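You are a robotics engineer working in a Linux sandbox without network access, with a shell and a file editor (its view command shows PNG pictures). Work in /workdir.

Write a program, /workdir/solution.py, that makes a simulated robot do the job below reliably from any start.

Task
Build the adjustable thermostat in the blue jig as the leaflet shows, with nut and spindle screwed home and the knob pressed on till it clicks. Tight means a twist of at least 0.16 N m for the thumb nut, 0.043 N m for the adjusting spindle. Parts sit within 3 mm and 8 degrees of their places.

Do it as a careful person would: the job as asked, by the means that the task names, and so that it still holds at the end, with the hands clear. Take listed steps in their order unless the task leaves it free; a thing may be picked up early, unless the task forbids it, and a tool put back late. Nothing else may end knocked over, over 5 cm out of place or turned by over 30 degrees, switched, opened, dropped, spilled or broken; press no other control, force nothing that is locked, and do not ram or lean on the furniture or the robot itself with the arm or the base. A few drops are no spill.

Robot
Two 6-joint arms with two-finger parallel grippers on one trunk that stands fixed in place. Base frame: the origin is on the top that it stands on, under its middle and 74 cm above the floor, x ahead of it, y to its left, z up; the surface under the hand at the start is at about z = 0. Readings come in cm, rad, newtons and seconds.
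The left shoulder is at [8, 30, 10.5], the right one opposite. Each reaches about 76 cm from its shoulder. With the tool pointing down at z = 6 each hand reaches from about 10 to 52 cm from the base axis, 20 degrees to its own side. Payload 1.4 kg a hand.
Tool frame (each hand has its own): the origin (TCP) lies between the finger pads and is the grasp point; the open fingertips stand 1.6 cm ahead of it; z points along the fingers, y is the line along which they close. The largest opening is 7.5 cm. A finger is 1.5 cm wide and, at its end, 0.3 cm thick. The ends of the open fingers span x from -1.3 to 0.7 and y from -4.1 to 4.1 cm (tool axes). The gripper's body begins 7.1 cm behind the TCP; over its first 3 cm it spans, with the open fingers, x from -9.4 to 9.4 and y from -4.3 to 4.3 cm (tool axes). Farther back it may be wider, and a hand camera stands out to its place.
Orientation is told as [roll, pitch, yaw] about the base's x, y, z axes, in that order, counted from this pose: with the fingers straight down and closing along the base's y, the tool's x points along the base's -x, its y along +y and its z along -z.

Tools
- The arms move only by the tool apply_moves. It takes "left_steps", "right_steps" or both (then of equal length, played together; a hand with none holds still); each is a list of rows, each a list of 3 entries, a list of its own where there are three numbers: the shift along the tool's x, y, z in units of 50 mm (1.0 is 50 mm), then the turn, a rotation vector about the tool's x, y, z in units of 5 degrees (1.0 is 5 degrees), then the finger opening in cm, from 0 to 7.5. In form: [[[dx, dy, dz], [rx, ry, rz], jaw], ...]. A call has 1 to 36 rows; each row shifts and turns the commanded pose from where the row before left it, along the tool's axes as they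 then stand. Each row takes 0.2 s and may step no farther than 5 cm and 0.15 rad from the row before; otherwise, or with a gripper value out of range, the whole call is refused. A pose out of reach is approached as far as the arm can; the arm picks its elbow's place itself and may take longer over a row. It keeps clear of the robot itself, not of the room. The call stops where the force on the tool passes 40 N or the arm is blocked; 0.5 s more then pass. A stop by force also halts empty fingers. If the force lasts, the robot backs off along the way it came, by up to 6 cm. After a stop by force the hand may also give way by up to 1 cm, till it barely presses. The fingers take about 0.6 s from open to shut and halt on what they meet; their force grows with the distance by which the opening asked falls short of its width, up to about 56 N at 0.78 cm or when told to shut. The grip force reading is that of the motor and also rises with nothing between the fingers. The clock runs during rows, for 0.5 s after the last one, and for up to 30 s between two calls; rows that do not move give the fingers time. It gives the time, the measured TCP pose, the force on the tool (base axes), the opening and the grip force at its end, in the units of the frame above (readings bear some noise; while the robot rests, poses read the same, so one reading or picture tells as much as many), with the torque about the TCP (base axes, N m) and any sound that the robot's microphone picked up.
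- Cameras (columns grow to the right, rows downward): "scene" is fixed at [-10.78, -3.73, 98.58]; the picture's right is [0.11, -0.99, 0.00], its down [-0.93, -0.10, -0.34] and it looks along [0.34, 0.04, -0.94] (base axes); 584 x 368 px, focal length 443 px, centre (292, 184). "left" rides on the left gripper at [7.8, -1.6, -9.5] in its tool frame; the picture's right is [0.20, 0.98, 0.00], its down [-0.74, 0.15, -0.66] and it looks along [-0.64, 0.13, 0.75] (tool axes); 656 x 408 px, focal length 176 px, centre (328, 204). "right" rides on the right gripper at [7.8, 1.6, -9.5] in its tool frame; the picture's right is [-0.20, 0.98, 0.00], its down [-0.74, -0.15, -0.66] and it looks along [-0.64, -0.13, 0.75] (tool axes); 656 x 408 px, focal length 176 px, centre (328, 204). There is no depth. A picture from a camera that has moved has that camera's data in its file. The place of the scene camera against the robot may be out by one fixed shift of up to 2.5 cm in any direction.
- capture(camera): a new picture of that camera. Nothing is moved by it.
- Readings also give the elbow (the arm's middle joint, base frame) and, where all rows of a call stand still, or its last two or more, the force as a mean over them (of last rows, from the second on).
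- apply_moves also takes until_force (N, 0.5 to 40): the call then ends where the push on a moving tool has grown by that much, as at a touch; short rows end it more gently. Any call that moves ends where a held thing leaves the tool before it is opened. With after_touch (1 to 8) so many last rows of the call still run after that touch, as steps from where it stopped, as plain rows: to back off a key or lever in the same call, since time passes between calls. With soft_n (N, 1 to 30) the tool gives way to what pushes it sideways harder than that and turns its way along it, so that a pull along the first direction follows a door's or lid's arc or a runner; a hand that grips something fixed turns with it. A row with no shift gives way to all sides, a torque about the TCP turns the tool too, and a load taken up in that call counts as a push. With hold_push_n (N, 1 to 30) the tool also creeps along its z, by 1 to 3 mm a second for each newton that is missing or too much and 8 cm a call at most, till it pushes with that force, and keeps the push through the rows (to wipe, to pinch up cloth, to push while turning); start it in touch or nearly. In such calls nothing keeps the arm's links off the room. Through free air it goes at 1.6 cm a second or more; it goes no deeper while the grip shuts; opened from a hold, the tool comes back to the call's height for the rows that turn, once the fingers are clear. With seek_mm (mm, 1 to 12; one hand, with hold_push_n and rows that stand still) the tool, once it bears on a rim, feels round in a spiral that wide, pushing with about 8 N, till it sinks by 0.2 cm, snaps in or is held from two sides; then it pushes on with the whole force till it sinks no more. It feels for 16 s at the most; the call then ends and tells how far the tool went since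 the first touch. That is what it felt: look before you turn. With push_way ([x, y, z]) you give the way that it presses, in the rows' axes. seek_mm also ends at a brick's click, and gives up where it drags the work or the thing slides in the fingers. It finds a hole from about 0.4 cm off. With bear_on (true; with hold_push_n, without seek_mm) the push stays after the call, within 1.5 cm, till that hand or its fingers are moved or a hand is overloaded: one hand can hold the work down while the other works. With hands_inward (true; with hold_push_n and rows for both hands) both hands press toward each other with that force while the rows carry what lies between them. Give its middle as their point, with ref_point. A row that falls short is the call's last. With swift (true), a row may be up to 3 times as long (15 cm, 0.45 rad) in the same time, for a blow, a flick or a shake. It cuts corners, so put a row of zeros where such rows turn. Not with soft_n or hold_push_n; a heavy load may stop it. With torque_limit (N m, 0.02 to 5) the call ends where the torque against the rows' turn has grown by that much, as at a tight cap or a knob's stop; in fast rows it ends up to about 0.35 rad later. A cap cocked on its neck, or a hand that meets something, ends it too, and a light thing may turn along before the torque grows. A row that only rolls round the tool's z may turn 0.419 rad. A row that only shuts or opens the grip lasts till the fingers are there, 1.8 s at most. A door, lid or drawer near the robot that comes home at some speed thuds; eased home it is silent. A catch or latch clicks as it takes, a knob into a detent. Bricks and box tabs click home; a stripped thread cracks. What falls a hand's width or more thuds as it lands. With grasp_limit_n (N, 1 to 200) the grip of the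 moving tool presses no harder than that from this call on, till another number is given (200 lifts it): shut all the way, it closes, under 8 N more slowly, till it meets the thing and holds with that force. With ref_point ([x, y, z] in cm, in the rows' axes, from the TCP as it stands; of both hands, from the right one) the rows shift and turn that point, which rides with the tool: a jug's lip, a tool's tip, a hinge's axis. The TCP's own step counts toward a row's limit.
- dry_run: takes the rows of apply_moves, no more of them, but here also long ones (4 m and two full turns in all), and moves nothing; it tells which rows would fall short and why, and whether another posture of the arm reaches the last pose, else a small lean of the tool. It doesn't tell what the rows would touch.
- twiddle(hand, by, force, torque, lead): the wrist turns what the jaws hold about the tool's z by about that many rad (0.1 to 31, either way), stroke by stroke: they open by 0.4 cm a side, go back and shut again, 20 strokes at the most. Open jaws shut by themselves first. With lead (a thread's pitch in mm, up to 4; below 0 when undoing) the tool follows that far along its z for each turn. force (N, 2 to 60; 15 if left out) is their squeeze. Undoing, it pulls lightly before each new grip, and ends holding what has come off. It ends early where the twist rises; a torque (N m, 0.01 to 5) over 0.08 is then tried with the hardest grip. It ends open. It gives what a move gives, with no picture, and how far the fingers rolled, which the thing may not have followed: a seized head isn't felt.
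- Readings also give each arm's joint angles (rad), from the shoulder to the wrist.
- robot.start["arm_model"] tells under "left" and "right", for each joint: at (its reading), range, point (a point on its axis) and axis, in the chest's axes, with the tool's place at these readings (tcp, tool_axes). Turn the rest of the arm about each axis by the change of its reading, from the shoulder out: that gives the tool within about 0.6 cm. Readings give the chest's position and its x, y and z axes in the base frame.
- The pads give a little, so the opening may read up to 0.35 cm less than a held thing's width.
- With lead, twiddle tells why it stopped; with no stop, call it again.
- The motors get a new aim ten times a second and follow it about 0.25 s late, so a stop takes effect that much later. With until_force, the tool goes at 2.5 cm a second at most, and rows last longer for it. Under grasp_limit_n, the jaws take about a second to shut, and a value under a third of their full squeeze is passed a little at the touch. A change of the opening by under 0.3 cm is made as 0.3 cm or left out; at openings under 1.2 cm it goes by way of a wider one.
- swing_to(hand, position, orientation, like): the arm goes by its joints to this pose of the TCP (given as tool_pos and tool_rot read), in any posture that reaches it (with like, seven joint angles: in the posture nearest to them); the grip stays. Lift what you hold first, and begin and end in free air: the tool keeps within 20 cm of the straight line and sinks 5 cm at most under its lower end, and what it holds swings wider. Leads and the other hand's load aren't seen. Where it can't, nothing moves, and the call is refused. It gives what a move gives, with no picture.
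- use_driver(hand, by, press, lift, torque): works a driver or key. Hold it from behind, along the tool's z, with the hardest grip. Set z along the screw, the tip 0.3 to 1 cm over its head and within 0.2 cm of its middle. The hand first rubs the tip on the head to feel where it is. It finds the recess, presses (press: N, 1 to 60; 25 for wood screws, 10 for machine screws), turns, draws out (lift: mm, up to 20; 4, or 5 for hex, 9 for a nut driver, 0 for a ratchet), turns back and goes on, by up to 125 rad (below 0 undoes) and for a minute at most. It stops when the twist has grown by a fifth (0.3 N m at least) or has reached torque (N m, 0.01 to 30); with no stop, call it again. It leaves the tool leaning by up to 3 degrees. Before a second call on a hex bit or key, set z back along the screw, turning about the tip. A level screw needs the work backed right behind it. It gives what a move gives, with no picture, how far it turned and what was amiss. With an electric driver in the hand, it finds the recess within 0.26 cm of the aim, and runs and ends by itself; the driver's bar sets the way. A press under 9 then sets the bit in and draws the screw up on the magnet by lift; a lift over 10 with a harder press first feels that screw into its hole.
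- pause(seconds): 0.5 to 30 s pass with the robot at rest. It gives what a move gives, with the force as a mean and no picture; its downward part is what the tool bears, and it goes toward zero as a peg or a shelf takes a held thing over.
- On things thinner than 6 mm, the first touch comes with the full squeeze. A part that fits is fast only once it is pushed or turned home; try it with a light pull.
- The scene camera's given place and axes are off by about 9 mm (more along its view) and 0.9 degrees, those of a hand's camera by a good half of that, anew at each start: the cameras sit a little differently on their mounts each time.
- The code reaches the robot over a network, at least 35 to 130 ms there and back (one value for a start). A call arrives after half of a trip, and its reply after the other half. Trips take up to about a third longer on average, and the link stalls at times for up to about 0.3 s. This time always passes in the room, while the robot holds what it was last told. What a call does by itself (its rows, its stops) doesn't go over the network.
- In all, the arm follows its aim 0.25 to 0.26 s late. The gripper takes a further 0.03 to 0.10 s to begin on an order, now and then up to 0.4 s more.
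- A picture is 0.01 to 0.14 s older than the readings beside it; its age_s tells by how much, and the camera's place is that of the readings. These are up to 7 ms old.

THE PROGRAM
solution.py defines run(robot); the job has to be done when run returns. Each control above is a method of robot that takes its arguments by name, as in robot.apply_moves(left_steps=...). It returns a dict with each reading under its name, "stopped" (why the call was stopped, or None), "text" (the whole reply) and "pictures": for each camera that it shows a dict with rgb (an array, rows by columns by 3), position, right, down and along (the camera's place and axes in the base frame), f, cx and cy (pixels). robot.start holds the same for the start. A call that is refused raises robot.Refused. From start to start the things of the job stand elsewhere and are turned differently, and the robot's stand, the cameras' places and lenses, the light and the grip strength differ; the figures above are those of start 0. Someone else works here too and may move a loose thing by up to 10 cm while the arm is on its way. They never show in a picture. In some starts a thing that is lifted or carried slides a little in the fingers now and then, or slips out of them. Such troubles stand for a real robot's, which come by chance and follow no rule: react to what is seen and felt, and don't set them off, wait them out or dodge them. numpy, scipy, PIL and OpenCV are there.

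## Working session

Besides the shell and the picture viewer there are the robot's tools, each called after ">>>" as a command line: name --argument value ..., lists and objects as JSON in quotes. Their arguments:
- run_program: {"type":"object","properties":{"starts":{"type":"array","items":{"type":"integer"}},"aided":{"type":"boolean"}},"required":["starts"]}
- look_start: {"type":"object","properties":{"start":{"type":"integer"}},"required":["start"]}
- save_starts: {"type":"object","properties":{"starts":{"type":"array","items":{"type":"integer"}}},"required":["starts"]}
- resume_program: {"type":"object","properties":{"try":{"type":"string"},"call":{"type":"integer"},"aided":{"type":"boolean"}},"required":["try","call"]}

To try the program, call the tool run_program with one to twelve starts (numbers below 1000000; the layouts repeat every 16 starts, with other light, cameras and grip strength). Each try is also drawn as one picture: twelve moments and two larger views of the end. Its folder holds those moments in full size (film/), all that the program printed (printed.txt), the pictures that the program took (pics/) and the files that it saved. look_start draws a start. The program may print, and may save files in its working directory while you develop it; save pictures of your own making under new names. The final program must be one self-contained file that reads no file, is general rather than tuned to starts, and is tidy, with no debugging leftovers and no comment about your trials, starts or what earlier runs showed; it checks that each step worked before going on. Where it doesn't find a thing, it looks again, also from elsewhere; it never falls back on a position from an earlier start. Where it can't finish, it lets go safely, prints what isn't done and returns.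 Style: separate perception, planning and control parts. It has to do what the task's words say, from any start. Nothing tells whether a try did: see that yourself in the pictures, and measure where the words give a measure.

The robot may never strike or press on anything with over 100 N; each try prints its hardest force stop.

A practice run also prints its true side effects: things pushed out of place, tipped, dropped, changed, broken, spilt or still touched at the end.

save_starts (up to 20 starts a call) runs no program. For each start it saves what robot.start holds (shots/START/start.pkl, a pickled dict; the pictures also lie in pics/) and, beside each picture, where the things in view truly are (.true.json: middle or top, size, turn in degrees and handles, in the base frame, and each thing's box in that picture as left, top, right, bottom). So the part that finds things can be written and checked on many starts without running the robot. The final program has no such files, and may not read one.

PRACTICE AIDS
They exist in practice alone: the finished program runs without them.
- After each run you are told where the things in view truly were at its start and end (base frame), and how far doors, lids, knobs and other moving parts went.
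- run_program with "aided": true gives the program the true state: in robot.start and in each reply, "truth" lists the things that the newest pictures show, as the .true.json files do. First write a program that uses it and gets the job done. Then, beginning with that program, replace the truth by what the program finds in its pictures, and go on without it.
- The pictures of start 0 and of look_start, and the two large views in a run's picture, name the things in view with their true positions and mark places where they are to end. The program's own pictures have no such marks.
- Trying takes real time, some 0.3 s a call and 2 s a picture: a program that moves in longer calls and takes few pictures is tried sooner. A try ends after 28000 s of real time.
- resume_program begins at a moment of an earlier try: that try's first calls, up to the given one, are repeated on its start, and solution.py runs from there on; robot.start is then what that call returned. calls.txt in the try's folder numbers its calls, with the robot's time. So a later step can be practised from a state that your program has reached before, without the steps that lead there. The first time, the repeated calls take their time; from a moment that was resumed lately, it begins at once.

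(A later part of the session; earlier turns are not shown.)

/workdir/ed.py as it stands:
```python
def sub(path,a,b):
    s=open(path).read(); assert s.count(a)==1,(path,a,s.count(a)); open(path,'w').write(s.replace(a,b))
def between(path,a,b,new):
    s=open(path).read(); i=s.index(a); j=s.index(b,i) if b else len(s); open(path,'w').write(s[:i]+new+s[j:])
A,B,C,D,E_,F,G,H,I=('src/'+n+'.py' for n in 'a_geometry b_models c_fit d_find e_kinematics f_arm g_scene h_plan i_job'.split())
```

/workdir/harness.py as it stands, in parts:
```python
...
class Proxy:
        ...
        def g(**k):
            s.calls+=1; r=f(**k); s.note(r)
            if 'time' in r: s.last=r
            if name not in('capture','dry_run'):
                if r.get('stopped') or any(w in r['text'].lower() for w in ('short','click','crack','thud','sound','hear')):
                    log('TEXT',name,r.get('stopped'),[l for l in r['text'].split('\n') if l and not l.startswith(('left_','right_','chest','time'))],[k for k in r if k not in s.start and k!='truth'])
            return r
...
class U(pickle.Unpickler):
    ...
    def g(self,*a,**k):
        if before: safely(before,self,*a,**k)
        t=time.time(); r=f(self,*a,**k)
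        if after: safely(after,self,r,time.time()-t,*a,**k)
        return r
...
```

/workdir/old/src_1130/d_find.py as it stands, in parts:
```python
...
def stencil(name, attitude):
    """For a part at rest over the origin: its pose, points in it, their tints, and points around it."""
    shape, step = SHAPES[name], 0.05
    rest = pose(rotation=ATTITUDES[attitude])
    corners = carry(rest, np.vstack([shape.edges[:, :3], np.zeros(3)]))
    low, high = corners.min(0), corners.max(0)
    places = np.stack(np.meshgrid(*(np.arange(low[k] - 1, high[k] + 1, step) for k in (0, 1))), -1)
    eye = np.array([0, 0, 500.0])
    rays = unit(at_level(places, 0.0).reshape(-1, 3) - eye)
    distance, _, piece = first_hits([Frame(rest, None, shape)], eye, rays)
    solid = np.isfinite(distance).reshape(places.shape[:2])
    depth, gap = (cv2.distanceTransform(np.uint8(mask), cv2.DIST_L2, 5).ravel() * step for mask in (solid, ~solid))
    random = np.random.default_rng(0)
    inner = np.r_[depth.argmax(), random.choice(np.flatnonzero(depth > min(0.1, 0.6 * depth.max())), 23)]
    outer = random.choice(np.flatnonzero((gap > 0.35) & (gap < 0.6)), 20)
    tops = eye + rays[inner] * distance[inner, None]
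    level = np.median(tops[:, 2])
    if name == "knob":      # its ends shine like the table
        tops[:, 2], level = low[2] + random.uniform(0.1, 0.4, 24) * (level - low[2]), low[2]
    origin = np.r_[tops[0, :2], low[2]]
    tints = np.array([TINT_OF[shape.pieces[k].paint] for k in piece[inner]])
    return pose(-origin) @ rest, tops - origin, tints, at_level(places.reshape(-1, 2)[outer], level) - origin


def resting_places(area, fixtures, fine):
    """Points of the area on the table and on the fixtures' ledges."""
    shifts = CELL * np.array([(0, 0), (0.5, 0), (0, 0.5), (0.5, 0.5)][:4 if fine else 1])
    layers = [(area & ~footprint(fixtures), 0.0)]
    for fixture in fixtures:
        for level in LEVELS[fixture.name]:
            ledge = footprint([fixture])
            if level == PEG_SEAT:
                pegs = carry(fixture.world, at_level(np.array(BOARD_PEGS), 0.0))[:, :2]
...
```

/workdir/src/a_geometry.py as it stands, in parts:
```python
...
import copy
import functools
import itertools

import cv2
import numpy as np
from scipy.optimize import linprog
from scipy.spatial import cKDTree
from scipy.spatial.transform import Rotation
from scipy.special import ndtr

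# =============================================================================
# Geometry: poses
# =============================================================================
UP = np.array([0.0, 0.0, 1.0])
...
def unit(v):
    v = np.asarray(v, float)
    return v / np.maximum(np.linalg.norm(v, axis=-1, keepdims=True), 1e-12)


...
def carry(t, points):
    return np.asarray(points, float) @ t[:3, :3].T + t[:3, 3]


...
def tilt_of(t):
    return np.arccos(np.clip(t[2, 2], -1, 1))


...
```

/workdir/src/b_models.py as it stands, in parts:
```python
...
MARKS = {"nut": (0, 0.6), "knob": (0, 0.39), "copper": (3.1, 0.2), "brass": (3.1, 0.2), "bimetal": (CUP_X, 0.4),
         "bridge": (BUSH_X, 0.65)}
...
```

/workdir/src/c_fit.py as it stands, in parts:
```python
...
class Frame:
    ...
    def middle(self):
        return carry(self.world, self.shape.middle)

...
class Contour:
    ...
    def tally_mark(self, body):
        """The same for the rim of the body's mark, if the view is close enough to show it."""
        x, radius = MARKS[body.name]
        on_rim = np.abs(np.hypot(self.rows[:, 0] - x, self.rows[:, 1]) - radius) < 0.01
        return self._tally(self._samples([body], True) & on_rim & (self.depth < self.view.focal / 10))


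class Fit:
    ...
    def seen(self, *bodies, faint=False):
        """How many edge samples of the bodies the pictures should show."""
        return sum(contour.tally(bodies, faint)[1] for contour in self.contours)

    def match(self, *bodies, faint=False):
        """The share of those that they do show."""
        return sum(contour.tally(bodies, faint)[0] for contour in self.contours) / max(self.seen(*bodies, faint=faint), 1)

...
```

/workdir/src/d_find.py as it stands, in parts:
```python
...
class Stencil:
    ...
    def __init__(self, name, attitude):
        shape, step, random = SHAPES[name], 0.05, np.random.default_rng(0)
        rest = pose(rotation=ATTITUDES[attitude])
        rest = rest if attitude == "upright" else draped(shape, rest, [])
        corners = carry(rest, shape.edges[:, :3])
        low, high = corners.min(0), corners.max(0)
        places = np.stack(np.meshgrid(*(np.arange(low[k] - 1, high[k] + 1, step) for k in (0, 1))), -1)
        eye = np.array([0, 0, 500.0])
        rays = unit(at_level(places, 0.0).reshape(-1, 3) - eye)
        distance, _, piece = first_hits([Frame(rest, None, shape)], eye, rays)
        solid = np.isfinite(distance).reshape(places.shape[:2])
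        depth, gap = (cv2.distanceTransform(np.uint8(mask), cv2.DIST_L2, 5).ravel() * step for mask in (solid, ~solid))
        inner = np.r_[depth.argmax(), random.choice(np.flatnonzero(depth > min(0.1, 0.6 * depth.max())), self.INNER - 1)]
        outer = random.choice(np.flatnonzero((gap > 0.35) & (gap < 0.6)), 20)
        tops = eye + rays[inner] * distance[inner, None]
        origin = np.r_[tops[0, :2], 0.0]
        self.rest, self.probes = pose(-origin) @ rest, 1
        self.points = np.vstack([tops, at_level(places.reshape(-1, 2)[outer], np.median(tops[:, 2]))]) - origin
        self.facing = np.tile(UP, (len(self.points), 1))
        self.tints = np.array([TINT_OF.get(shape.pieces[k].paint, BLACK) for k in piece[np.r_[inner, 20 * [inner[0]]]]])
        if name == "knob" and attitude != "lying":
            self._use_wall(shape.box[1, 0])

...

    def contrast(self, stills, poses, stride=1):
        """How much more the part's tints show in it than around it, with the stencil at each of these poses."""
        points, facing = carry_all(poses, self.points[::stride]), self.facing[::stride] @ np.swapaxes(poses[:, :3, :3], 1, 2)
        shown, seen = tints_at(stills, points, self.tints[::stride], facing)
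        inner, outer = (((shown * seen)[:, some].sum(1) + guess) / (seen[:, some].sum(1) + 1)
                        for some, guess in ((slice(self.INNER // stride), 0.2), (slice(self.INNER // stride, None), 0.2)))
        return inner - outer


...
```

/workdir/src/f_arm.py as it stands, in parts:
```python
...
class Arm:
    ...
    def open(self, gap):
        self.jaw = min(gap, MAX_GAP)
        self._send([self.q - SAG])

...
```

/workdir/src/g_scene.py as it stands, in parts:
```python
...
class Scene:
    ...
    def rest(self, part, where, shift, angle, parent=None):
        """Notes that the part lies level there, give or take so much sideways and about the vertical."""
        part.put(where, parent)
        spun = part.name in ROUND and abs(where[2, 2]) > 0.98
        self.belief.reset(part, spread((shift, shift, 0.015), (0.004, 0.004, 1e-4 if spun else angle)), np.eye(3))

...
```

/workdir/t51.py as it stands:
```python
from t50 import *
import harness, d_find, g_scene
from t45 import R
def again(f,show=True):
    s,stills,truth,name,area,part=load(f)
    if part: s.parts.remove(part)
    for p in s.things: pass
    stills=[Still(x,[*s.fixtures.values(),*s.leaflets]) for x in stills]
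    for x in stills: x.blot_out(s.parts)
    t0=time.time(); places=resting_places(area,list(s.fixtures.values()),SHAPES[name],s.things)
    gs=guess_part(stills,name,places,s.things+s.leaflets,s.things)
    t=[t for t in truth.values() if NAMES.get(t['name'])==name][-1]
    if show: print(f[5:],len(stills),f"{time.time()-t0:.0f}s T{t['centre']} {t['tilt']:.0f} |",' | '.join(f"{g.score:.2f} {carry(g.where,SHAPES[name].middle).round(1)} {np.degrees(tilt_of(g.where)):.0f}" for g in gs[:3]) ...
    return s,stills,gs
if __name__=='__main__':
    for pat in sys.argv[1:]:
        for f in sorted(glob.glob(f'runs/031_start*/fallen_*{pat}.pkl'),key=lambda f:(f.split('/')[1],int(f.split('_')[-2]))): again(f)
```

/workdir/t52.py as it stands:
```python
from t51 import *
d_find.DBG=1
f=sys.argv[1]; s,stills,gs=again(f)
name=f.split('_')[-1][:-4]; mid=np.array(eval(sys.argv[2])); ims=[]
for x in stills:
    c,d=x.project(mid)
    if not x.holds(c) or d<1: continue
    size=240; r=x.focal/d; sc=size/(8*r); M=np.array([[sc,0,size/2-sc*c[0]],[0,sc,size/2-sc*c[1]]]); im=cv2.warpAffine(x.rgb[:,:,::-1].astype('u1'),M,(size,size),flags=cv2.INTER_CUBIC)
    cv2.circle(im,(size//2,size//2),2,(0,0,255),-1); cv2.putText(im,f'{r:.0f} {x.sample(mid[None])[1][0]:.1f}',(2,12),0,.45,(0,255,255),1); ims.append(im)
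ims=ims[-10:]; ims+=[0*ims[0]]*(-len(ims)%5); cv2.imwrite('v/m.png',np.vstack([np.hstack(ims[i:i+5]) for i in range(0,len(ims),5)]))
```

```bash
cd /workdir && for s in 3 4; do echo == $s; grep -h "TUMBL\|FOUND\|transfer\|RIGHTED\|FAILED\|NOWAY\|RECOVER\|HOOKERR\|PICKED" runs/032_start$s/log.txt | sed 's/toolx.*//; s/contact/c/' | cut -c1-170 | awk '{k=$3 $4 $5 $6 $7; if (seen[k]++<1) print}'; done
```

```text
== 3
[198 243s] TUMBLING bimetal tilt 95 -> 173 [14.62  6.18  1.41] -1.75 left
[241 279s] PICKED bimetal left 1.14 T[20.9, 25.5, 4.6] -88/3 z[4.1, 5.1]
[316 368s] FOUND bimetal [17.4  7.4  0.1] 173 T[17.1, 7.3, 0.1] 26/173 z[-0.6, 0.8]
[869 462s] transfer bimetal [15.72  6.6   0.23] 88.9s 560 106 RELAY [13.07  6.78  0.23] tilt 173 0.50 left c [ 0.17 -0.    0.17] toolz [ 0.03  0.01 -1.  ] 
[888 482s] PICKED bimetal left 1.77 T[17.1, 7.3, 3.3] 26/173 z[2.6, 3.9]
[909 504s] FOUND bimetal [14.4  8.1  0.2] 172 T[14.1, 7.9, 0.1] 43/173 z[-0.6, 0.8]
[925 514s] transfer bimetal [13.06  6.81  0.24] 4.8s 12 1 RELAY [14.64  8.44  0.87] tilt 74 0.76 left c [ 3.54  0.   -0.02] toolz [-0.5  -0.44 -0.74] 
[945 533s] PICKED bimetal left 1.04 T[14.2, 7.9, 3.3] 43/173 z[2.6, 4.0]
[1024 620s] FOUND bimetal [12.4  9.8  0.3] 0 T[12.0, 9.6, 0.4] 154/0 z[0.0, 0.7]
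[1042 627s] transfer bimetal [14.03  8.94 -0.01] 2.2s 15 0 direct -0.87 right c [ 1.78 -0.   -0.06] toolz [ 0.   -0.01 -1.  ] 
[1089 661s] PICKED bimetal right 1.17 T[12.0, 9.4, 3.1] 153/1 z[2.7, 3.5]
[1093 668s] RIGHTED bimetal T[22.3, 6.3, 8.4] -90/0 z[8.1, 8.8] 1
[1179 701s] TUMBLING tube tilt 20 -> 90 [15.85  5.58  0.65] 1.80 left
[1202 719s] PICKED tube left 0.83 T[16.5, 0.6, 3.9] 48/1 z[2.9, 5.0]
[1223 739s] FOUND tube [15.5  5.5  1.6] 21 T[15.2, 7.2, 0.4] 21/90 z[0.0, 0.9]
[1299 752s] transfer tube [15.8   5.59  0.64] 9.3s 136 0 direct 1.70 left c [-0.46  0.    1.21] toolz [-0.08  0.   -1.  ] 
[1305 759s] RECOVER the tube is not where it was T[15.2, 7.2, 0.4] 21/90 z[0.0, 0.9]
[1352 802s] FOUND tube [21.2 10.2  1.3] 89 T[15.2, 7.2, 0.4] 21/90 z[0.0, 0.9]
[1355 809s] transfer tube [20.17 10.19  1.23] 1.7s 0 0 None
[1355 809s] RECOVER no grip unseen
[1355 816s] FAILED tube lution.py", line 38, in run
[1355 816s] RECOVER it was not possible to recover tube unseen
[1403 827s] TUMBLING knob tilt 74 -> 90 [28.59 -1.79  1.23] 1.75 right
[1431 850s] PICKED knob right 2.50 T[9.3, 13.2, 3.7] 142/1 z[2.8, 4.5]
[1452 873s] FOUND knob [29.2 -2.5  1.5] 73 T[29.2, -2.6, 1.2] 31/89 z[-0.5, 2.9]
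[1480 881s] transfer knob [28.75 -1.81  1.23] 3.4s 73 16 direct 1.87 right c [-0.08  0.28  0.36] toolz [-0.32  0.44 -0.84] 
[1485 886s] RECOVER the knob is not where it was T[29.2, -2.6, 1.2] 31/89 z[-0.5, 2.9]
[1558 1014s] FOUND knob [29.5 -2.7  0.9] 180 T[29.2, -2.6, 1.2] 31/89 z[-0.5, 2.9]
[1573 1026s] transfer knob [29.45 -2.65  1.71] 4.3s 12 0 RELAY [14.22  6.33  1.89] tilt 95 1.33 left c [ 0.72 -0.    1.03] toolz [ 0.71 -0.   -0.71] 
[1599 1043s] PICKED knob left 2.52 T[29.2, -2.6, 3.8] 31/89 z[2.1, 5.5]
[1612 1060s] RECOVER the left arm fell short T[14.4, 6.0, 2.8] -33/120 z[0.9, 4.8]
[1665 1105s] FOUND knob [30.  -2.7  0.9] 179 T[28.8, -2.7, 1.2] 28/89 z[-0.5, 2.9]
[1685 1114s] transfer knob [30.03 -2.68  1.76] 7.4s 17 0 RELAY [28.67 -2.81  2.39] tilt 95 0.23 right c [ 0.47 -0.    0.78] toolz [ 0.71  0.06 -0.7 ] 
[1704 1128s] RECOVER the fingers missed the knob T[28.7, -2.7, 1.2] 7/89 z[-0.5, 2.9]
[1771 1213s] FOUND knob [29.  -2.6  0.9] 180 T[28.7, -2.7, 1.2] 5/89 z[-0.5, 2.9]
[1828 1240s] transfer knob [28.95 -2.6   1.71] 20.4s 54 3 RELAY [32.25  1.72  1.62] tilt 106 1.07 right c [ 0.72 -0.    1.03] toolz [ 0.71  0.   -0.71] 
[2277 1908s] FOUND knob [29.1 -2.5  0.9] 180 T[28.8, -2.5, 1.2] 2/90 z[-0.5, 2.9]
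[2296 1926s] transfer knob [29.08 -2.45  1.71] 6.3s 16 0 RELAY [29.16 -1.4   2.39] tilt 95 0.26 right c [ 0.46 -0.12  0.78] toolz [ 0.68  0.18 -0.71] 
[2611 2308s] FOUND knob [28.8 -2.2  0.9] 180 T[28.5, -2.1, 1.2] 14/89 z[-0.5, 2.9]
[2667 2333s] transfer knob [28.82 -2.17  1.7 ] 14.0s 52 0 RELAY [30.84 -0.48  1.62] tilt 106 1.03 left c [0.46 0.12 0.78] toolz [ 0.68 -0.18 -0.71] 
[2758 2483s] FOUND knob [30.2 -2.2  0.9] 180 T[29.9, -2.4, 1.2] -18/89 z[-0.5, 2.9]
[2771 2497s] transfer knob [30.21 -2.25  1.71] 2.3s 10 0 RELAY [13.71  7.3   1.39] tilt 95 0.03 left c [-0.1   0.37  0.69] toolz [-0.18 -0.68 -0.71] 
[2792 2517s] PICKED knob left 2.39 T[30.0, -2.5, 4.1] -16/89 z[2.4, 5.8]
[2846 2595s] FOUND knob [14.7  7.2  1.3] 95 T[13.9, 6.9, 0.9] -42/180 z[0.0, 1.7]
[2908 2615s] transfer knob [13.87  7.41  1.39] 12.9s 58 11 RELAY [16.   7.5  1.7] tilt 180 -0.66 left c [ 0.07 -0.27  1.24] toolz [ 0.75 -0.19 -0.64] 
[2965 2679s] FOUND knob [14.   7.   0.9] 0 T[13.9, 6.9, 0.9] -42/180 z[0.0, 1.7]
[3022 2691s] transfer knob [13.98  7.    0.  ] 7.3s 54 0 direct 1.78 left c [ 0.  -0.   0.3] toolz [-0. -0. -1.] 
[3044 2714s] PICKED knob left 2.42 T[14.0, 7.1, 3.6] -42/179 z[2.7, 4.5]
[3048 2721s] RIGHTED knob T[22.5, 5.4, 14.3] -133/178 z[13.4, 15.3] 0
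[3128 2785s] TUMBLING bracket tilt 74 -> 111 [11.83  9.12  4.57] 1.71 right
[3133 2791s] RECOVER the bracket is not where it was T[42.0, -33.2, 2.1] -61/0 z[0.0, 4.2]
[3169 2818s] TUMBLING bracket tilt 106 -> 91 [11.68 17.5   5.27] 1.51 right
[3190 2838s] PICKED bracket right 0.47 T[42.1, -33.2, 4.8] -61/1 z[2.7, 6.9]
[3198 2872s] RECOVER there is no clear way for the right arm T[43.9, -37.0, 12.5] -71/19 z[9.2, 15.7]
[3279 2947s] TUMBLING bracket tilt 66 -> 101 [13.17  1.78  1.5 ] 0.75 right
[3304 2968s] PICKED bracket right 0.47 T[42.3, -33.3, 3.8] -64/0 z[1.7, 5.9]
[3406 3075s] FOUND bracket [12.3 -0.7  0.7] 101 T[12.2, -0.9, 0.7] -21/101 z[-0.8, 2.2]
[3431 3086s] transfer bracket [13.06  1.17  1.14] 5.3s 77 1 RELAY [13.03  5.52  0.38] tilt 20 1.19 right c [3.3  0.04 1.61] toolz [ 0.27  0.67 -0.69] 
[3454 3107s] PICKED bracket right 0.60 T[12.0, -1.5, 3.4] -21/102 z[1.9, 5.0]
[3503 3170s] FOUND bracket [12.5  5.9  2.3] 19 T[12.8, 5.4, 2.1] -128/0 z[0.0, 4.2]
[3645 3193s] transfer bracket [13.    5.46  0.38] 18.5s 139 7 direct 1.63 left c [3.3  0.35 1.37] toolz [ 0.18 -0.17 -0.97] 
[3663 3210s] PICKED bracket left 0.62 T[12.9, 5.6, 4.8] -129/1 z[2.7, 6.9]
[3666 3214s] RIGHTED bracket T[23.1, 6.3, 8.6] -90/17 z[6.2, 10.9] 17
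== 4
[221 259s] TUMBLING copper tilt 95 -> 177 [34.08 10.35  3.5 ] 1.17 left
[264 296s] PICKED copper left 1.76 T[24.5, 30.2, 4.7] -91/1 z[4.4, 4.9]
[320 369s] FOUND copper [32.3 13.5  0.2] 178 T[32.3, 13.5, 0.1] -63/178 z[-0.2, 0.4]
[692 424s] transfer copper [32.15 13.77  0.39] 48.9s 391 6 RELAY [35.4   8.76  0.26] tilt 177 0.92 left c [ 0.67 -0.    0.18] toolz [ 0.01 -0.03 -1.  ] 
[716 446s] PICKED copper left 1.74 T[32.5, 13.6, 3.2] -66/177 z[2.8, 3.6]
[737 476s] FOUND copper [35.4  8.9  0.1] 177 T[35.4, 9.0, 0.1] 66/178 z[-0.2, 0.4]
[750 483s] transfer copper [35.3   8.7   0.26] 3.4s 10 2 RELAY [35.99 10.62  3.89] tilt 74 -0.32 left c [ 2.52  0.   -0.02] toolz [-0.27 -0.55 -0.79] 
[794 517s] RECOVER the left arm was stopped: stopped in row 6 (left hand): the held thing left the tool; the commanded pose is now the measured one T[35.8, 9.2, 0.1] 68/1
[842 569s] FOUND copper [35.8  9.1  0.1] 178 T[35.8, 9.2, 0.1] 68/178 z[-0.2, 0.4]
[853 579s] transfer copper [35.74  8.9   0.25] 3.0s 8 0 RELAY [34.   11.12  3.89] tilt 74 -0.38 left c [ 2.52 -0.   -0.02] toolz [-0.24 -0.56 -0.79] 
[898 614s] PICKED copper left 0.62 T[35.8, 9.1, 2.8] 69/178 z[2.5, 3.1]
[976 705s] FOUND copper [34.5 13.6  0.2] 0 T[34.5, 13.6, 0.2] 106/0 z[0.0, 0.4]
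[1058 718s] transfer copper [34.55 13.39  0.  ] 8.3s 79 0 RELAY [34.37  9.79  0.  ] tilt 0 -0.01 left c [ 0.43  0.   -0.06] toolz [ 0.  0. -1.] 
[1173 823s] FOUND copper [34.7 13.5  0.1] 1 T[34.6, 13.5, 0.2] 104/0 z[0.0, 0.4]
[1292 840s] transfer copper [34.71 13.27 -0.04] 12.0s 116 1 RELAY [35.59  9.23  0.  ] tilt 0 -0.87 left c [-2.42 -0.   -0.06] toolz [ 0.01 -0.01 -1.  ] 
[1330 865s] RECOVER the fingers missed the copper T[34.7, 13.6, 0.2] 105/0 z[0.0, 0.4]
[1371 908s] FOUND copper [34.6 13.6  0.4] 1 T[34.7, 13.6, 0.2] 105/0 z[0.0, 0.4]
[1535 933s] transfer copper [34.62 13.38  0.22] 18.5s 160 0 RELAY [35.11 11.72  0.  ] tilt 0 0.26 left c [-0.12  0.   -0.06] toolz [-0.02  0.01 -1.  ] 
[1578 972s] PICKED copper left 1.76 T[34.8, 13.4, 2.7] 105/1 z[2.5, 2.9]
[1625 1016s] FOUND copper [35.7 13.2  0.2] 0 T[35.6, 13.3, 0.2] 121/0 z[0.0, 0.4]
[1714 1029s] transfer copper [35.78 13.03  0.  ] 9.2s 86 0 RELAY [36.13 11.21  0.  ] tilt 0 -1.89 left c [ 2.81 -0.   -0.04] toolz [ 0.04 -0.08 -1.  ] 
[1799 1088s] FOUND copper [36.2 12.4  0.2] 0 T[36.2, 12.4, 0.2] 121/0 z[0.0, 0.4]
[1886 1102s] transfer copper [36.28 12.14  0.  ] 9.6s 83 0 RELAY [34.57 11.24  0.  ] tilt 0 -1.51 left c [ 2.81  0.   -0.04] toolz [ 0.04 -0.07 -1.  ] 
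[1975 1169s] FOUND copper [37.1 10.7  0.2] 0 T[37.1, 10.7, 0.2] 119/0 z[0.0, 0.4]
[1978 1172s] transfer copper [37.23 10.52  0.  ] 0.3s 0 0 None
[1978 1172s] RECOVER no grip T[37.1, 10.7, 0.2] 119/0 z[0.0, 0.4]
[1978 1172s] FAILED copper tion.py", line 38, in run
[1978 1172s] RECOVER it was not possible to recover copper T[37.1, 10.7, 0.2] 119/0 z[0.0, 0.4]
[2005 1179s] TUMBLING nut tilt 74 -> 90 [ 21.38 -20.43   1.57] 1.75 left
[2010 1183s] RECOVER the nut is not where it was T[35.0, 0.7, 0.6] 162/0 z[0.0, 1.2]
[2108 1251s] PICKED nut left 2.30 T[35.0, 0.7, 3.4] 162/0 z[2.8, 4.0]
[2180 1340s] FOUND nut [29.5 12.8  1.2] 90 T[29.5, 12.8, 1.1] -11/90 z[-0.5, 2.7]
[2199 1349s] transfer nut [29.35 12.27  1.19] 2.1s 67 0 direct 1.84 left c [ 0.07 -0.    0.29] toolz [-0.16 -0.62 -0.77] 
[2218 1367s] PICKED nut left 2.16 T[29.5, 12.9, 4.3] -10/90 z[2.7, 5.9]
[2223 1379s] RIGHTED nut T[22.7, 13.2, 11.1] 170/1 z[10.4, 11.7] 0
[2280 1433s] TUMBLING bimetal tilt 95 -> 173 [11.39 -2.98  1.41] -0.06 left
[2324 1459s] PICKED bimetal left 1.06 T[20.7, 30.8, 4.5] -90/2 z[4.1, 5.0]
[2401 1525s] FOUND bimetal [11.8 -0.4  0.1] 173 T[11.9, -0.5, 0.1] 79/173 z[-0.6, 0.8]
[2411 1536s] transfer bimetal [11.43 -2.26  0.24] 4.3s 25 5 RELAY [13.89 21.89  0.87] tilt 74 -0.72 left c [ 3.76  0.   -0.22] toolz [-0.15 -0.73 -0.67] 
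[2446 1560s] PICKED bimetal left 1.04 T[11.9, -0.6, 3.3] 78/174 z[2.6, 3.9]
[2551 1680s] FOUND bimetal [14.4 25.4  0.1] 173 T[14.4, 25.3, 0.1] 37/173 z[-0.6, 0.8]
[3603 1847s] transfer bimetal [12.92 24.29  0.22] 158.5s 1048 569 None
[3603 1847s] RECOVER no grip T[14.4, 25.3, 0.1] 37/173 z[-0.6, 0.8]
[5638 2169s] PICKED bimetal left 1.06 T[14.4, 25.4, 3.3] 37/172 z[2.5, 4.0]
[5676 2208s] FOUND bimetal [15.5 20.5  0.1] 173 T[15.5, 20.4, 0.1] -104/173 z[-0.6, 0.8]
[5693 2218s] transfer bimetal [16.01 22.34  0.26] 6.4s 14 3 RELAY [14.66 20.63  5.1 ] tilt 95 -0.44 left c [ 0.71 -0.   -0.08] toolz [-0.18 -0.64 -0.74] 
[5739 2250s] PICKED bimetal left 1.74 T[15.5, 20.4, 3.2] -104/173 z[2.5, 3.9]
[5762 2280s] FOUND bimetal [14.5 20.4  3.2] 93 T[12.7, 19.0, 0.4] 3/0 z[0.0, 0.7]
[5864 2314s] transfer bimetal [14.74 20.49  5.09] 28.4s 98 38 RELAY [14.53 22.41  1.19] tilt 9 0.82 right c [-0.58  0.   -0.49] toolz [ 0.65  0.54 -0.53] 
[5869 2320s] RECOVER the bimetal is not where it was T[12.7, 19.0, 0.4] 3/0 z[0.0, 0.7]
[5915 2366s] FOUND bimetal [12.7 19.1  0.4] 0 T[12.7, 19.0, 0.4] 3/0 z[0.0, 0.7]
[5965 2377s] transfer bimetal [10.87 19.05  0.  ] 6.2s 47 32 direct -0.32 left c [ 0.36  0.   -0.07] toolz [-0.09 -0.   -1.  ] 
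[6011 2410s] PICKED bimetal left 1.74 T[12.8, 19.0, 3.7] 3/0 z[3.3, 4.1]
[6056 2454s] FOUND bimetal [21.4 21.5  0.4] 0 T[21.4, 21.4, 0.4] -43/0 z[0.0, 0.7]
[6081 2462s] transfer bimetal [20.06 22.74  0.  ] 3.4s 22 15 direct -1.08 left c [ 2.02  0.   -0.06] toolz [ 0.  0. -1.] 
[6158 2529s] FOUND bimetal [18.5 24.1  0.5] 3 T[18.5, 24.0, 0.4] -43/0 z[0.0, 0.7]
[6196 2538s] transfer bimetal [17.14 25.38  0.12] 5.1s 35 28 None
[6196 2538s] RECOVER no grip T[18.5, 24.0, 0.4] -43/0 z[0.0, 0.7]
[6196 2538s] FAILED bimetal ion.py", line 38, in run
[6215 2542s] TUMBLING bridge tilt 106 -> 180 [11.83 -9.87  6.82] -0.00 left
[6232 2559s] PICKED bridge left 1.74 T[34.6, 31.5, 4.8] -79/1 z[4.4, 5.2]
[6298 2631s] FOUND bridge [14.6 -4.5  0.3] 2 T[14.7, -4.5, 0.4] -179/0 z[0.0, 0.7]
[6301 2635s] transfer bridge [17.08 -4.45 -0.11] 0.2s 19 0 None
[6301 2635s] RECOVER no grip T[14.7, -4.5, 0.4] -179/0 z[0.0, 0.7]
[6301 2636s] FAILED bridge tion.py", line 38, in run
[6372 2647s] TUMBLING pin tilt 66 -> 91 [16.52 -0.26  1.18] 1.38 left
[6401 2686s] PICKED pin left 0.28 unseen
[6407 2696s] RECOVER the left arm fell short unseen
[6488 2768s] PICKED pin left 0.28 T[15.1, 3.0, 3.8] 82/2 z[3.2, 4.5]
[6552 2840s] FOUND pin [13.1  6.8  0.2] 91 T[13.2, 6.7, 0.2] 0/90 z[0.0, 0.5]
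[6783 2890s] transfer pin [13.13  6.16  0.2 ] 45.6s 320 48 RELAY [16.33  9.54  0.2 ] tilt 91 0.31 left c [ 0.15 -0.    0.68] toolz [-0.    0.08 -1.  ] 
[6850 2961s] FOUND pin [15.9  9.   0.2] 91 T[16.0, 8.9, 0.2] 148/90 z[0.0, 0.5]
[6937 2983s] transfer pin [16.26  9.58  0.2 ] 17.7s 84 1 RELAY [15.69 15.61  0.2 ] tilt 91 -0.17 left c [ 0.15 -0.    0.66] toolz [-0.1  -0.02 -1.  ] 
[7012 3051s] FOUND pin [15.5 15.1  0.2] 91 T[15.5, 14.9, 0.2] 163/90 z[0.0, 0.4]
[7217 3088s] transfer pin [15.69 15.67  0.2 ] 31.3s 202 8 RELAY [16.43 10.97  0.2 ] tilt 91 0.58 left c [ 0.12 -0.    1.4 ] toolz [-0.07  0.04 -1.  ] 
[7263 3125s] PICKED pin left 0.28 T[15.7, 14.9, 3.2] 161/92 z[3.0, 3.5]
[7282 3147s] FOUND pin [16.  10.5  0.2] 93 T[16.0, 10.3, 0.2] 139/90 z[0.0, 0.4]
[7501 3189s] transfer pin [16.42 10.95  0.2 ] 37.3s 215 8 RELAY [15.73 10.09  0.2 ] tilt 91 0.56 right c [ 0.12 -0.    0.6 ] toolz [-0.03  0.08 -1.  ] 
[7549 3227s] PICKED pin right 0.28 T[15.9, 10.2, 2.4] 140/91 z[2.1, 2.6]
[7579 3258s] FOUND pin [15.5  9.5  0.2] 89 T[15.5, 9.3, 0.2] 160/90 z[0.0, 0.4]
[7588 3262s] transfer pin [15.71 10.05  0.2 ] 0.7s 6 0 direct 0.13 left c [ 0.03 -0.    0.83] toolz [ 0.2   0.53 -0.83] 
[7632 3298s] PICKED pin left 0.28 T[15.6, 9.1, 3.0] 159/91 z[2.8, 3.3]
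[7636 3308s] RIGHTED pin T[22.5, 9.0, 8.4] -90/179 z[7.7, 9.0] 0
```

```bash
cd /workdir && grep -h "IDENT tube\|IDENT knob" runs/032_start3/log.txt | cut -c1-140 | sed -n 2,12p; grep "IDENT knob" runs/032_start3/log.txt | tail -3 | cut -c1-140; ls runs/032_start3/fallen_*tube*; echo; sed -n '/^\[2084/,/^\[2341/p' runs/032_start2/log.txt | grep -v "look\|settle" | cut -c1-250 | awk 'NR<5 || NR%60==0'; echo;  sed -n '/^\[3190/,/^\[3198/p' runs/032_start3/log.txt | cut -c1-200 | head; cat runs/032_start*/allowed.txt runs/031*/allowed.txt | awk '{b=int($1+10)-10; n[b]++; ok[b]+=$2} END{for(b=-3;b<6;b++) print b,n[b],ok[b]}'
```

```text
[180 220s] IDENT tube 21 1.3s ['1.19', '0.94', '0.78'] 0 [16.77  0.52  0.  ] 47/0 T[16.5, 0.5, 1.0] 48/0 z[0.0, 2.1]
[1352 802s] IDENT tube 6 4.0s ['1.14', '0.95', '0.93'] 0 [20.17 10.19  1.23] -10/89 T[15.2, 7.2, 0.4] 21/90 z[0.0, 0.9]
[1540 953s] IDENT knob 8 15.4s ['1.08', '1.00', '0.80'] 2 [29.45 -2.65  1.71] 0/180 T[29.2, -2.6, 1.2] 31/89 z[-0.5, 2.9]
[1549 981s] IDENT knob 10 15.4s ['1.08', '1.00', '0.66'] 2 [29.45 -2.65  1.71] 0/180 T[29.2, -2.6, 1.2] 31/89 z[-0.5, 2.9]
[1558 1014s] IDENT knob 12 18.2s ['1.08', '1.00', '0.67'] 2 [29.45 -2.65  1.71] 0/180 T[29.2, -2.6, 1.2] 31/89 z[-0.5, 2.9]
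[1762 1188s] IDENT knob 8 11.5s ['1.13', '1.02', '0.68'] 2 [28.95 -2.61  1.71] 0/180 T[28.7, -2.7, 1.2] 5/89 z[-0.5, 2.9]
[1771 1213s] IDENT knob 10 16.0s ['1.14', '1.01', '0.68'] 0 [28.95 -2.6   1.71] 0/180 T[28.7, -2.7, 1.2] 5/89 z[-0.5, 2.9]
[1901 1333s] IDENT knob 8 18.3s ['0.79', '0.77', '0.71'] 2 None
[1909 1366s] IDENT knob 10 20.3s ['0.74', '0.68', '0.59'] 2 None
[1918 1404s] IDENT knob 12 23.3s ['0.74', '0.68', '0.57'] 2 None
[2169 1657s] IDENT knob 36 21.5s ['1.07', '1.00', '0.98'] 3 [28.94 -2.4   1.71] -0/180 T[28.8, -2.5, 1.2] 2/90 z[-0.5, 2.9]
[2748 2448s] IDENT knob 10 18.8s ['1.11', '1.05', '0.56'] 2 [30.21 -2.25  1.71] -0/180 T[29.9, -2.4, 1.2] -18/89 z[-0.5, 2.9]
[2758 2483s] IDENT knob 12 19.4s ['1.11', '1.05', '0.61'] 2 [30.21 -2.25  1.71] -0/180 T[29.9, -2.4, 1.2] -18/89 z[-0.5, 2.9]
[2965 2679s] IDENT knob 7 2.3s ['1.39', '1.24', '0.64'] 0 [13.98  7.    0.  ] -0/0 T[13.9, 6.9, 0.9] -42/180 z[0.0, 1.7]
runs/032_start3/fallen_1352_tube.pkl

[2084 2111s] PICKED tube right 0.79 T[16.2, 6.8, 3.5] -51/0 z[2.4, 4.5]
[2085 2112s] objection 24 right hand would fall short: row 14, 16, 18, 21, 24 (row 14: joint 4 at its end (1 is at the shoulder); short by 0.5 cm and 0.035 rad; no clear posture reaches the last pose from here; it does with the tool turned by [0.192,
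[2086 2112s] objection 24 right hand would fall short: row 15, 17, 19, 21, 24 (row 15: joint 4 at its end (1 is at the shoulder); short by 0.4 cm and 0.035 rad; no clear posture reaches the last pose from here; it does with the tool turned by [0.192,
[2087 2112s] objection 24 right hand would fall short: row 21, 22, 23, 24 (row 21: joint 4 at its end (1 is at the shoulder); short by 0.4 cm and 0.035 rad; no clear posture reaches the last pose from here; it does with the tool turned by [0.192, 0.1
[2142 2127s] route right 0 15.5s [23.2  8.8  8.9]
[2203 2147s] objection 24 right hand would fall short: row 22, 23, 24 (row 22: joint 4 at its end (1 is at the shoulder); short by 1.7 cm and 0.087 rad; no clear posture reaches the last pose from here; it does with the tool turned by [0.192, 0.175, 
[2263 2164s] objection 24 right hand would fall short: row 23, 24 (row 23: joint 4 at its end (1 is at the shoulder); short by 0.7 cm and 0.052 rad; no clear posture reaches the last pose from here; it does with the tool turned by [0.192, 0.175, -0.0
[2323 2179s] objection 24 right hand would fall short: row 23, 24 (row 23: joint 4 at its end (1 is at the shoulder); short by 2.6 cm and 0.14 rad; no clear posture reaches the last pose from here; it does with the tool turned by [0.192, 0.175, -0.01

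[3190 2838s] PICKED bracket right 0.47 T[42.1, -33.2, 4.8] -61/1 z[2.7, 6.9]
[3190 2841s] route right 0 3.4s [11.4 13.9  9.9]
[3191 2844s] WAYOUT right True [ 40.62 -31.29   5.82]
[3192 2850s] route right 0 3.4s [11.5 13.9  9.9]
[3193 2855s] WAYOUT right True [ 42.52 -29.96  12.63]
[3194 2860s] route right 0 3.5s [11.4 13.9  9.9]
[3195 2863s] WAYOUT right True [ 42.41 -32.71  12.38]
[3196 2868s] route right 0 3.5s [11.4 13.9  9.9]
[3197 2871s] WAYOUT right True [ 41.17 -33.71  13.63]
[3198 2872s] RECOVER there is no clear way for the right arm T[43.9, -37.0, 12.5] -71/19 z[9.2, 15.7]
-3 482 85
-2 1089 322
-1 1048 541
0 1145 782
1 842 764
2 7496 7324
3  
4  
5  
```

```bash
cd /workdir && ./py - <<'E'
from ed import *
between(D,'''        if name == "knob" and attitude != "lying":''','''    def contrast(self''','''        if name == "knob":
            self._use_upright_faces(*shape.box[1, 1:], attitude == "lying")

    def _use_upright_faces(self, radius, length, lying):
        """For a glossy round part, whose upper faces shine like the table."""
        count, inner = np.arange(len(self.points)), np.arange(len(self.points))[:, None] < self.INNER
        outward = np.c_[np.cos(2.4 * count), np.sin(2.4 * count), 0 * count]
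        if lying:
            points, facing = 0.6 * radius * outward + np.outer(count % 2 * length, UP), np.outer(count % 2 * 2 - 1, UP)
        else:
            points, facing = radius * outward + np.outer(0.5 + count % 3 / 4, UP), outward
        self.points = np.where(inner, carry(self.rest, points), (radius + 0.6) * outward)
        self.facing, self.probes = np.where(inner, facing @ self.rest[:3, :3].T, unit(outward + UP)), 5

''')
s=open('t51.py').read().replace("runs/031_start*","runs/03[12]_start*")
s=s.replace("def again(","""import functools
ap=d_find.appraise
def ap2(stills,name,attitude,where,others,level,fallen):
    fits=[]; F=d_find.Fit
    def F2(*a,**k): fits.append(F(*a,**k)); return fits[-1]
    d_find.Fit=F2; g=ap(stills,name,attitude,where,others,level,fallen); d_find.Fit=F
    if getattr(d_find,'DBG',0) and fits and g.score>.7:
        f=fits[0]; p=f.contours[0].bodies[0]
        print('    ',attitude,level,p.middle.round(1),f'{np.degrees(tilt_of(p.world)):.0f} {g.score:.2f} clear {f.match(p):.2f}/{f.seen(p)} faint {f.match(p,faint=True):.2f}/{f.seen(p,faint=True)}',*([list(map(int,c.tally_mark(p))) for c in f.contours] if name in MARKS else []))
    return g
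d_find.appraise=ap2
def again(""",1)
open('t51.py','w').write(s)
E
./py t52.py runs/032_start3/fallen_2965_knob.pkl "[14,7,1.7]"; ./py t52.py runs/032_start3/fallen_1558_knob.pkl "[29.4,-2.6,1.2]"; cp v/m.png v/m1.png; ./py t52.py runs/032_start3/fallen_1352_tube.pkl "[18.5,8.7,0.8]"; ./py -c "
import cv2,numpy as np
cv2.imwrite('v/m.png',np.vstack([cv2.imread('v/m1.png')[-240:],cv2.imread('v/m.png')[:240]]))"
```

```text
     upright True [14.   7.   0.9] 0 1.39 clear 0.74/148 faint 0.48/313 [0, 0] [0, 0]
     flipped True [14.1  7.   0.9] 180 1.24 clear 0.64/184 faint 0.54/297 [3, 28] [18, 18]
032_start3/fallen_2965_knob.pkl 7 2s T[13.9, 6.9, 0.9] 180 | 1.39 [14.   7.   0.9] 0 | 1.24 [14.1  7.   0.9] 180 | 0.61 [14.3  7.   1.3] 90

     upright True [29.6 -2.6  0.9] 0 0.97 clear 0.41/220 faint 0.30/452 [0, 0] [0, 0] [0, 0]
     upright True [29.7 -2.6  0.9] 0 0.94 clear 0.39/299 faint 0.33/644 [0, 0] [0, 0] [0, 0] [0, 0]
     upright True [29.6 -2.6  0.9] 0 0.94 clear 0.39/298 faint 0.33/647 [0, 0] [0, 0] [0, 0] [0, 0]
     upright True [29.6 -2.6  0.9] 0 1.00 clear 0.44/232 faint 0.32/464 [0, 0] [0, 0] [0, 0] [0, 0]
     flipped True [29.5 -2.6  0.9] 180 1.01 clear 0.49/381 faint 0.42/648 [8, 23] [9, 25] [6, 18] [12, 27]
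     flipped True [29.5 -2.7  0.9] 180 1.02 clear 0.49/380 faint 0.42/648 [9, 23] [9, 25] [5, 18] [13, 27]
     flipped True [29.4 -2.6  0.9] 180 1.07 clear 0.55/292 faint 0.43/508 [9, 25] [8, 23] [0, 0] [3, 18]
     flipped True [29.4 -2.6  0.9] 180 1.07 clear 0.54/280 faint 0.43/484 [9, 23] [9, 25] [5, 19]
     flipped True [29.5 -2.6  0.9] 180 1.03 clear 0.50/381 faint 0.42/648 [9, 25] [8, 23] [6, 18] [14, 27]
     lying True [29.2 -2.5  1.3] 90 1.06 clear 0.49/217 faint 0.42/458 [0, 0] [0, 0] [0, 0]
     lying True [29.4 -2.7  1.3] 90 1.34 clear 0.66/265 faint 0.62/432 [13, 16] [11, 23] [12, 19]
     lying True [29.4 -2.7  1.3] 90 1.40 clear 0.76/263 faint 0.62/432 [5, 17] [10, 24] [14, 19]
     lying True [29.5 -2.8  1.3] 90 1.29 clear 0.71/263 faint 0.56/432 [7, 17] [6, 25] [8, 19]
032_start3/fallen_1558_knob.pkl 12 11s T[29.2, -2.6, 1.2] 89 | 1.40 [29.4 -2.7  1.3] 90 | 1.07 [29.4 -2.6  0.9] 180 | 1.06 [29.2 -2.5  1.3] 90

     upright False [20.9 10.9  3.4] 4 0.82 clear 0.44/48 faint 0.39/87
     upright False [20.9 10.9  3.3] 4 0.82 clear 0.43/46 faint 0.38/85
     upright True [15.8  7.8  1. ] 0 0.76 clear 0.49/35 faint 0.35/71
     upright True [20.8 10.9  3.2] 0 0.78 clear 0.39/49 faint 0.33/89
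     upright False [20.8 10.9  3.4] 2 0.77 clear 0.38/42 faint 0.36/81
     upright False [20.8 10.9  3.3] 1 0.82 clear 0.43/42 faint 0.35/80
     upright True [20.8 10.9  3.2] 0 0.82 clear 0.44/41 faint 0.36/88
     upright True [15.6  8.4  1. ] 0 0.93 clear 0.62/34 faint 0.47/72
     lying True [15.5  7.3  0.4] 90 0.94 clear 0.56/45 faint 0.69/74
     lying True [15.5  7.4  0.4] 90 0.99 clear 0.62/47 faint 0.72/74
     lying True [15.6  7.3  0.4] 90 0.73 clear 0.35/48 faint 0.36/73
     lying True [15.6  7.4  0.4] 90 0.88 clear 0.49/47 faint 0.42/74
     lying False [21.2 10.2  1.3] 89 1.14 clear 1.00/28 faint 0.97/29
032_start3/fallen_1352_tube.pkl 6 4s T[15.2, 7.2, 0.4] 90 | 1.14 [21.2 10.2  1.3] 89 | 0.99 [15.5  7.4  0.4] 90 | 0.93 [15.6  8.4  1. ] 0
```

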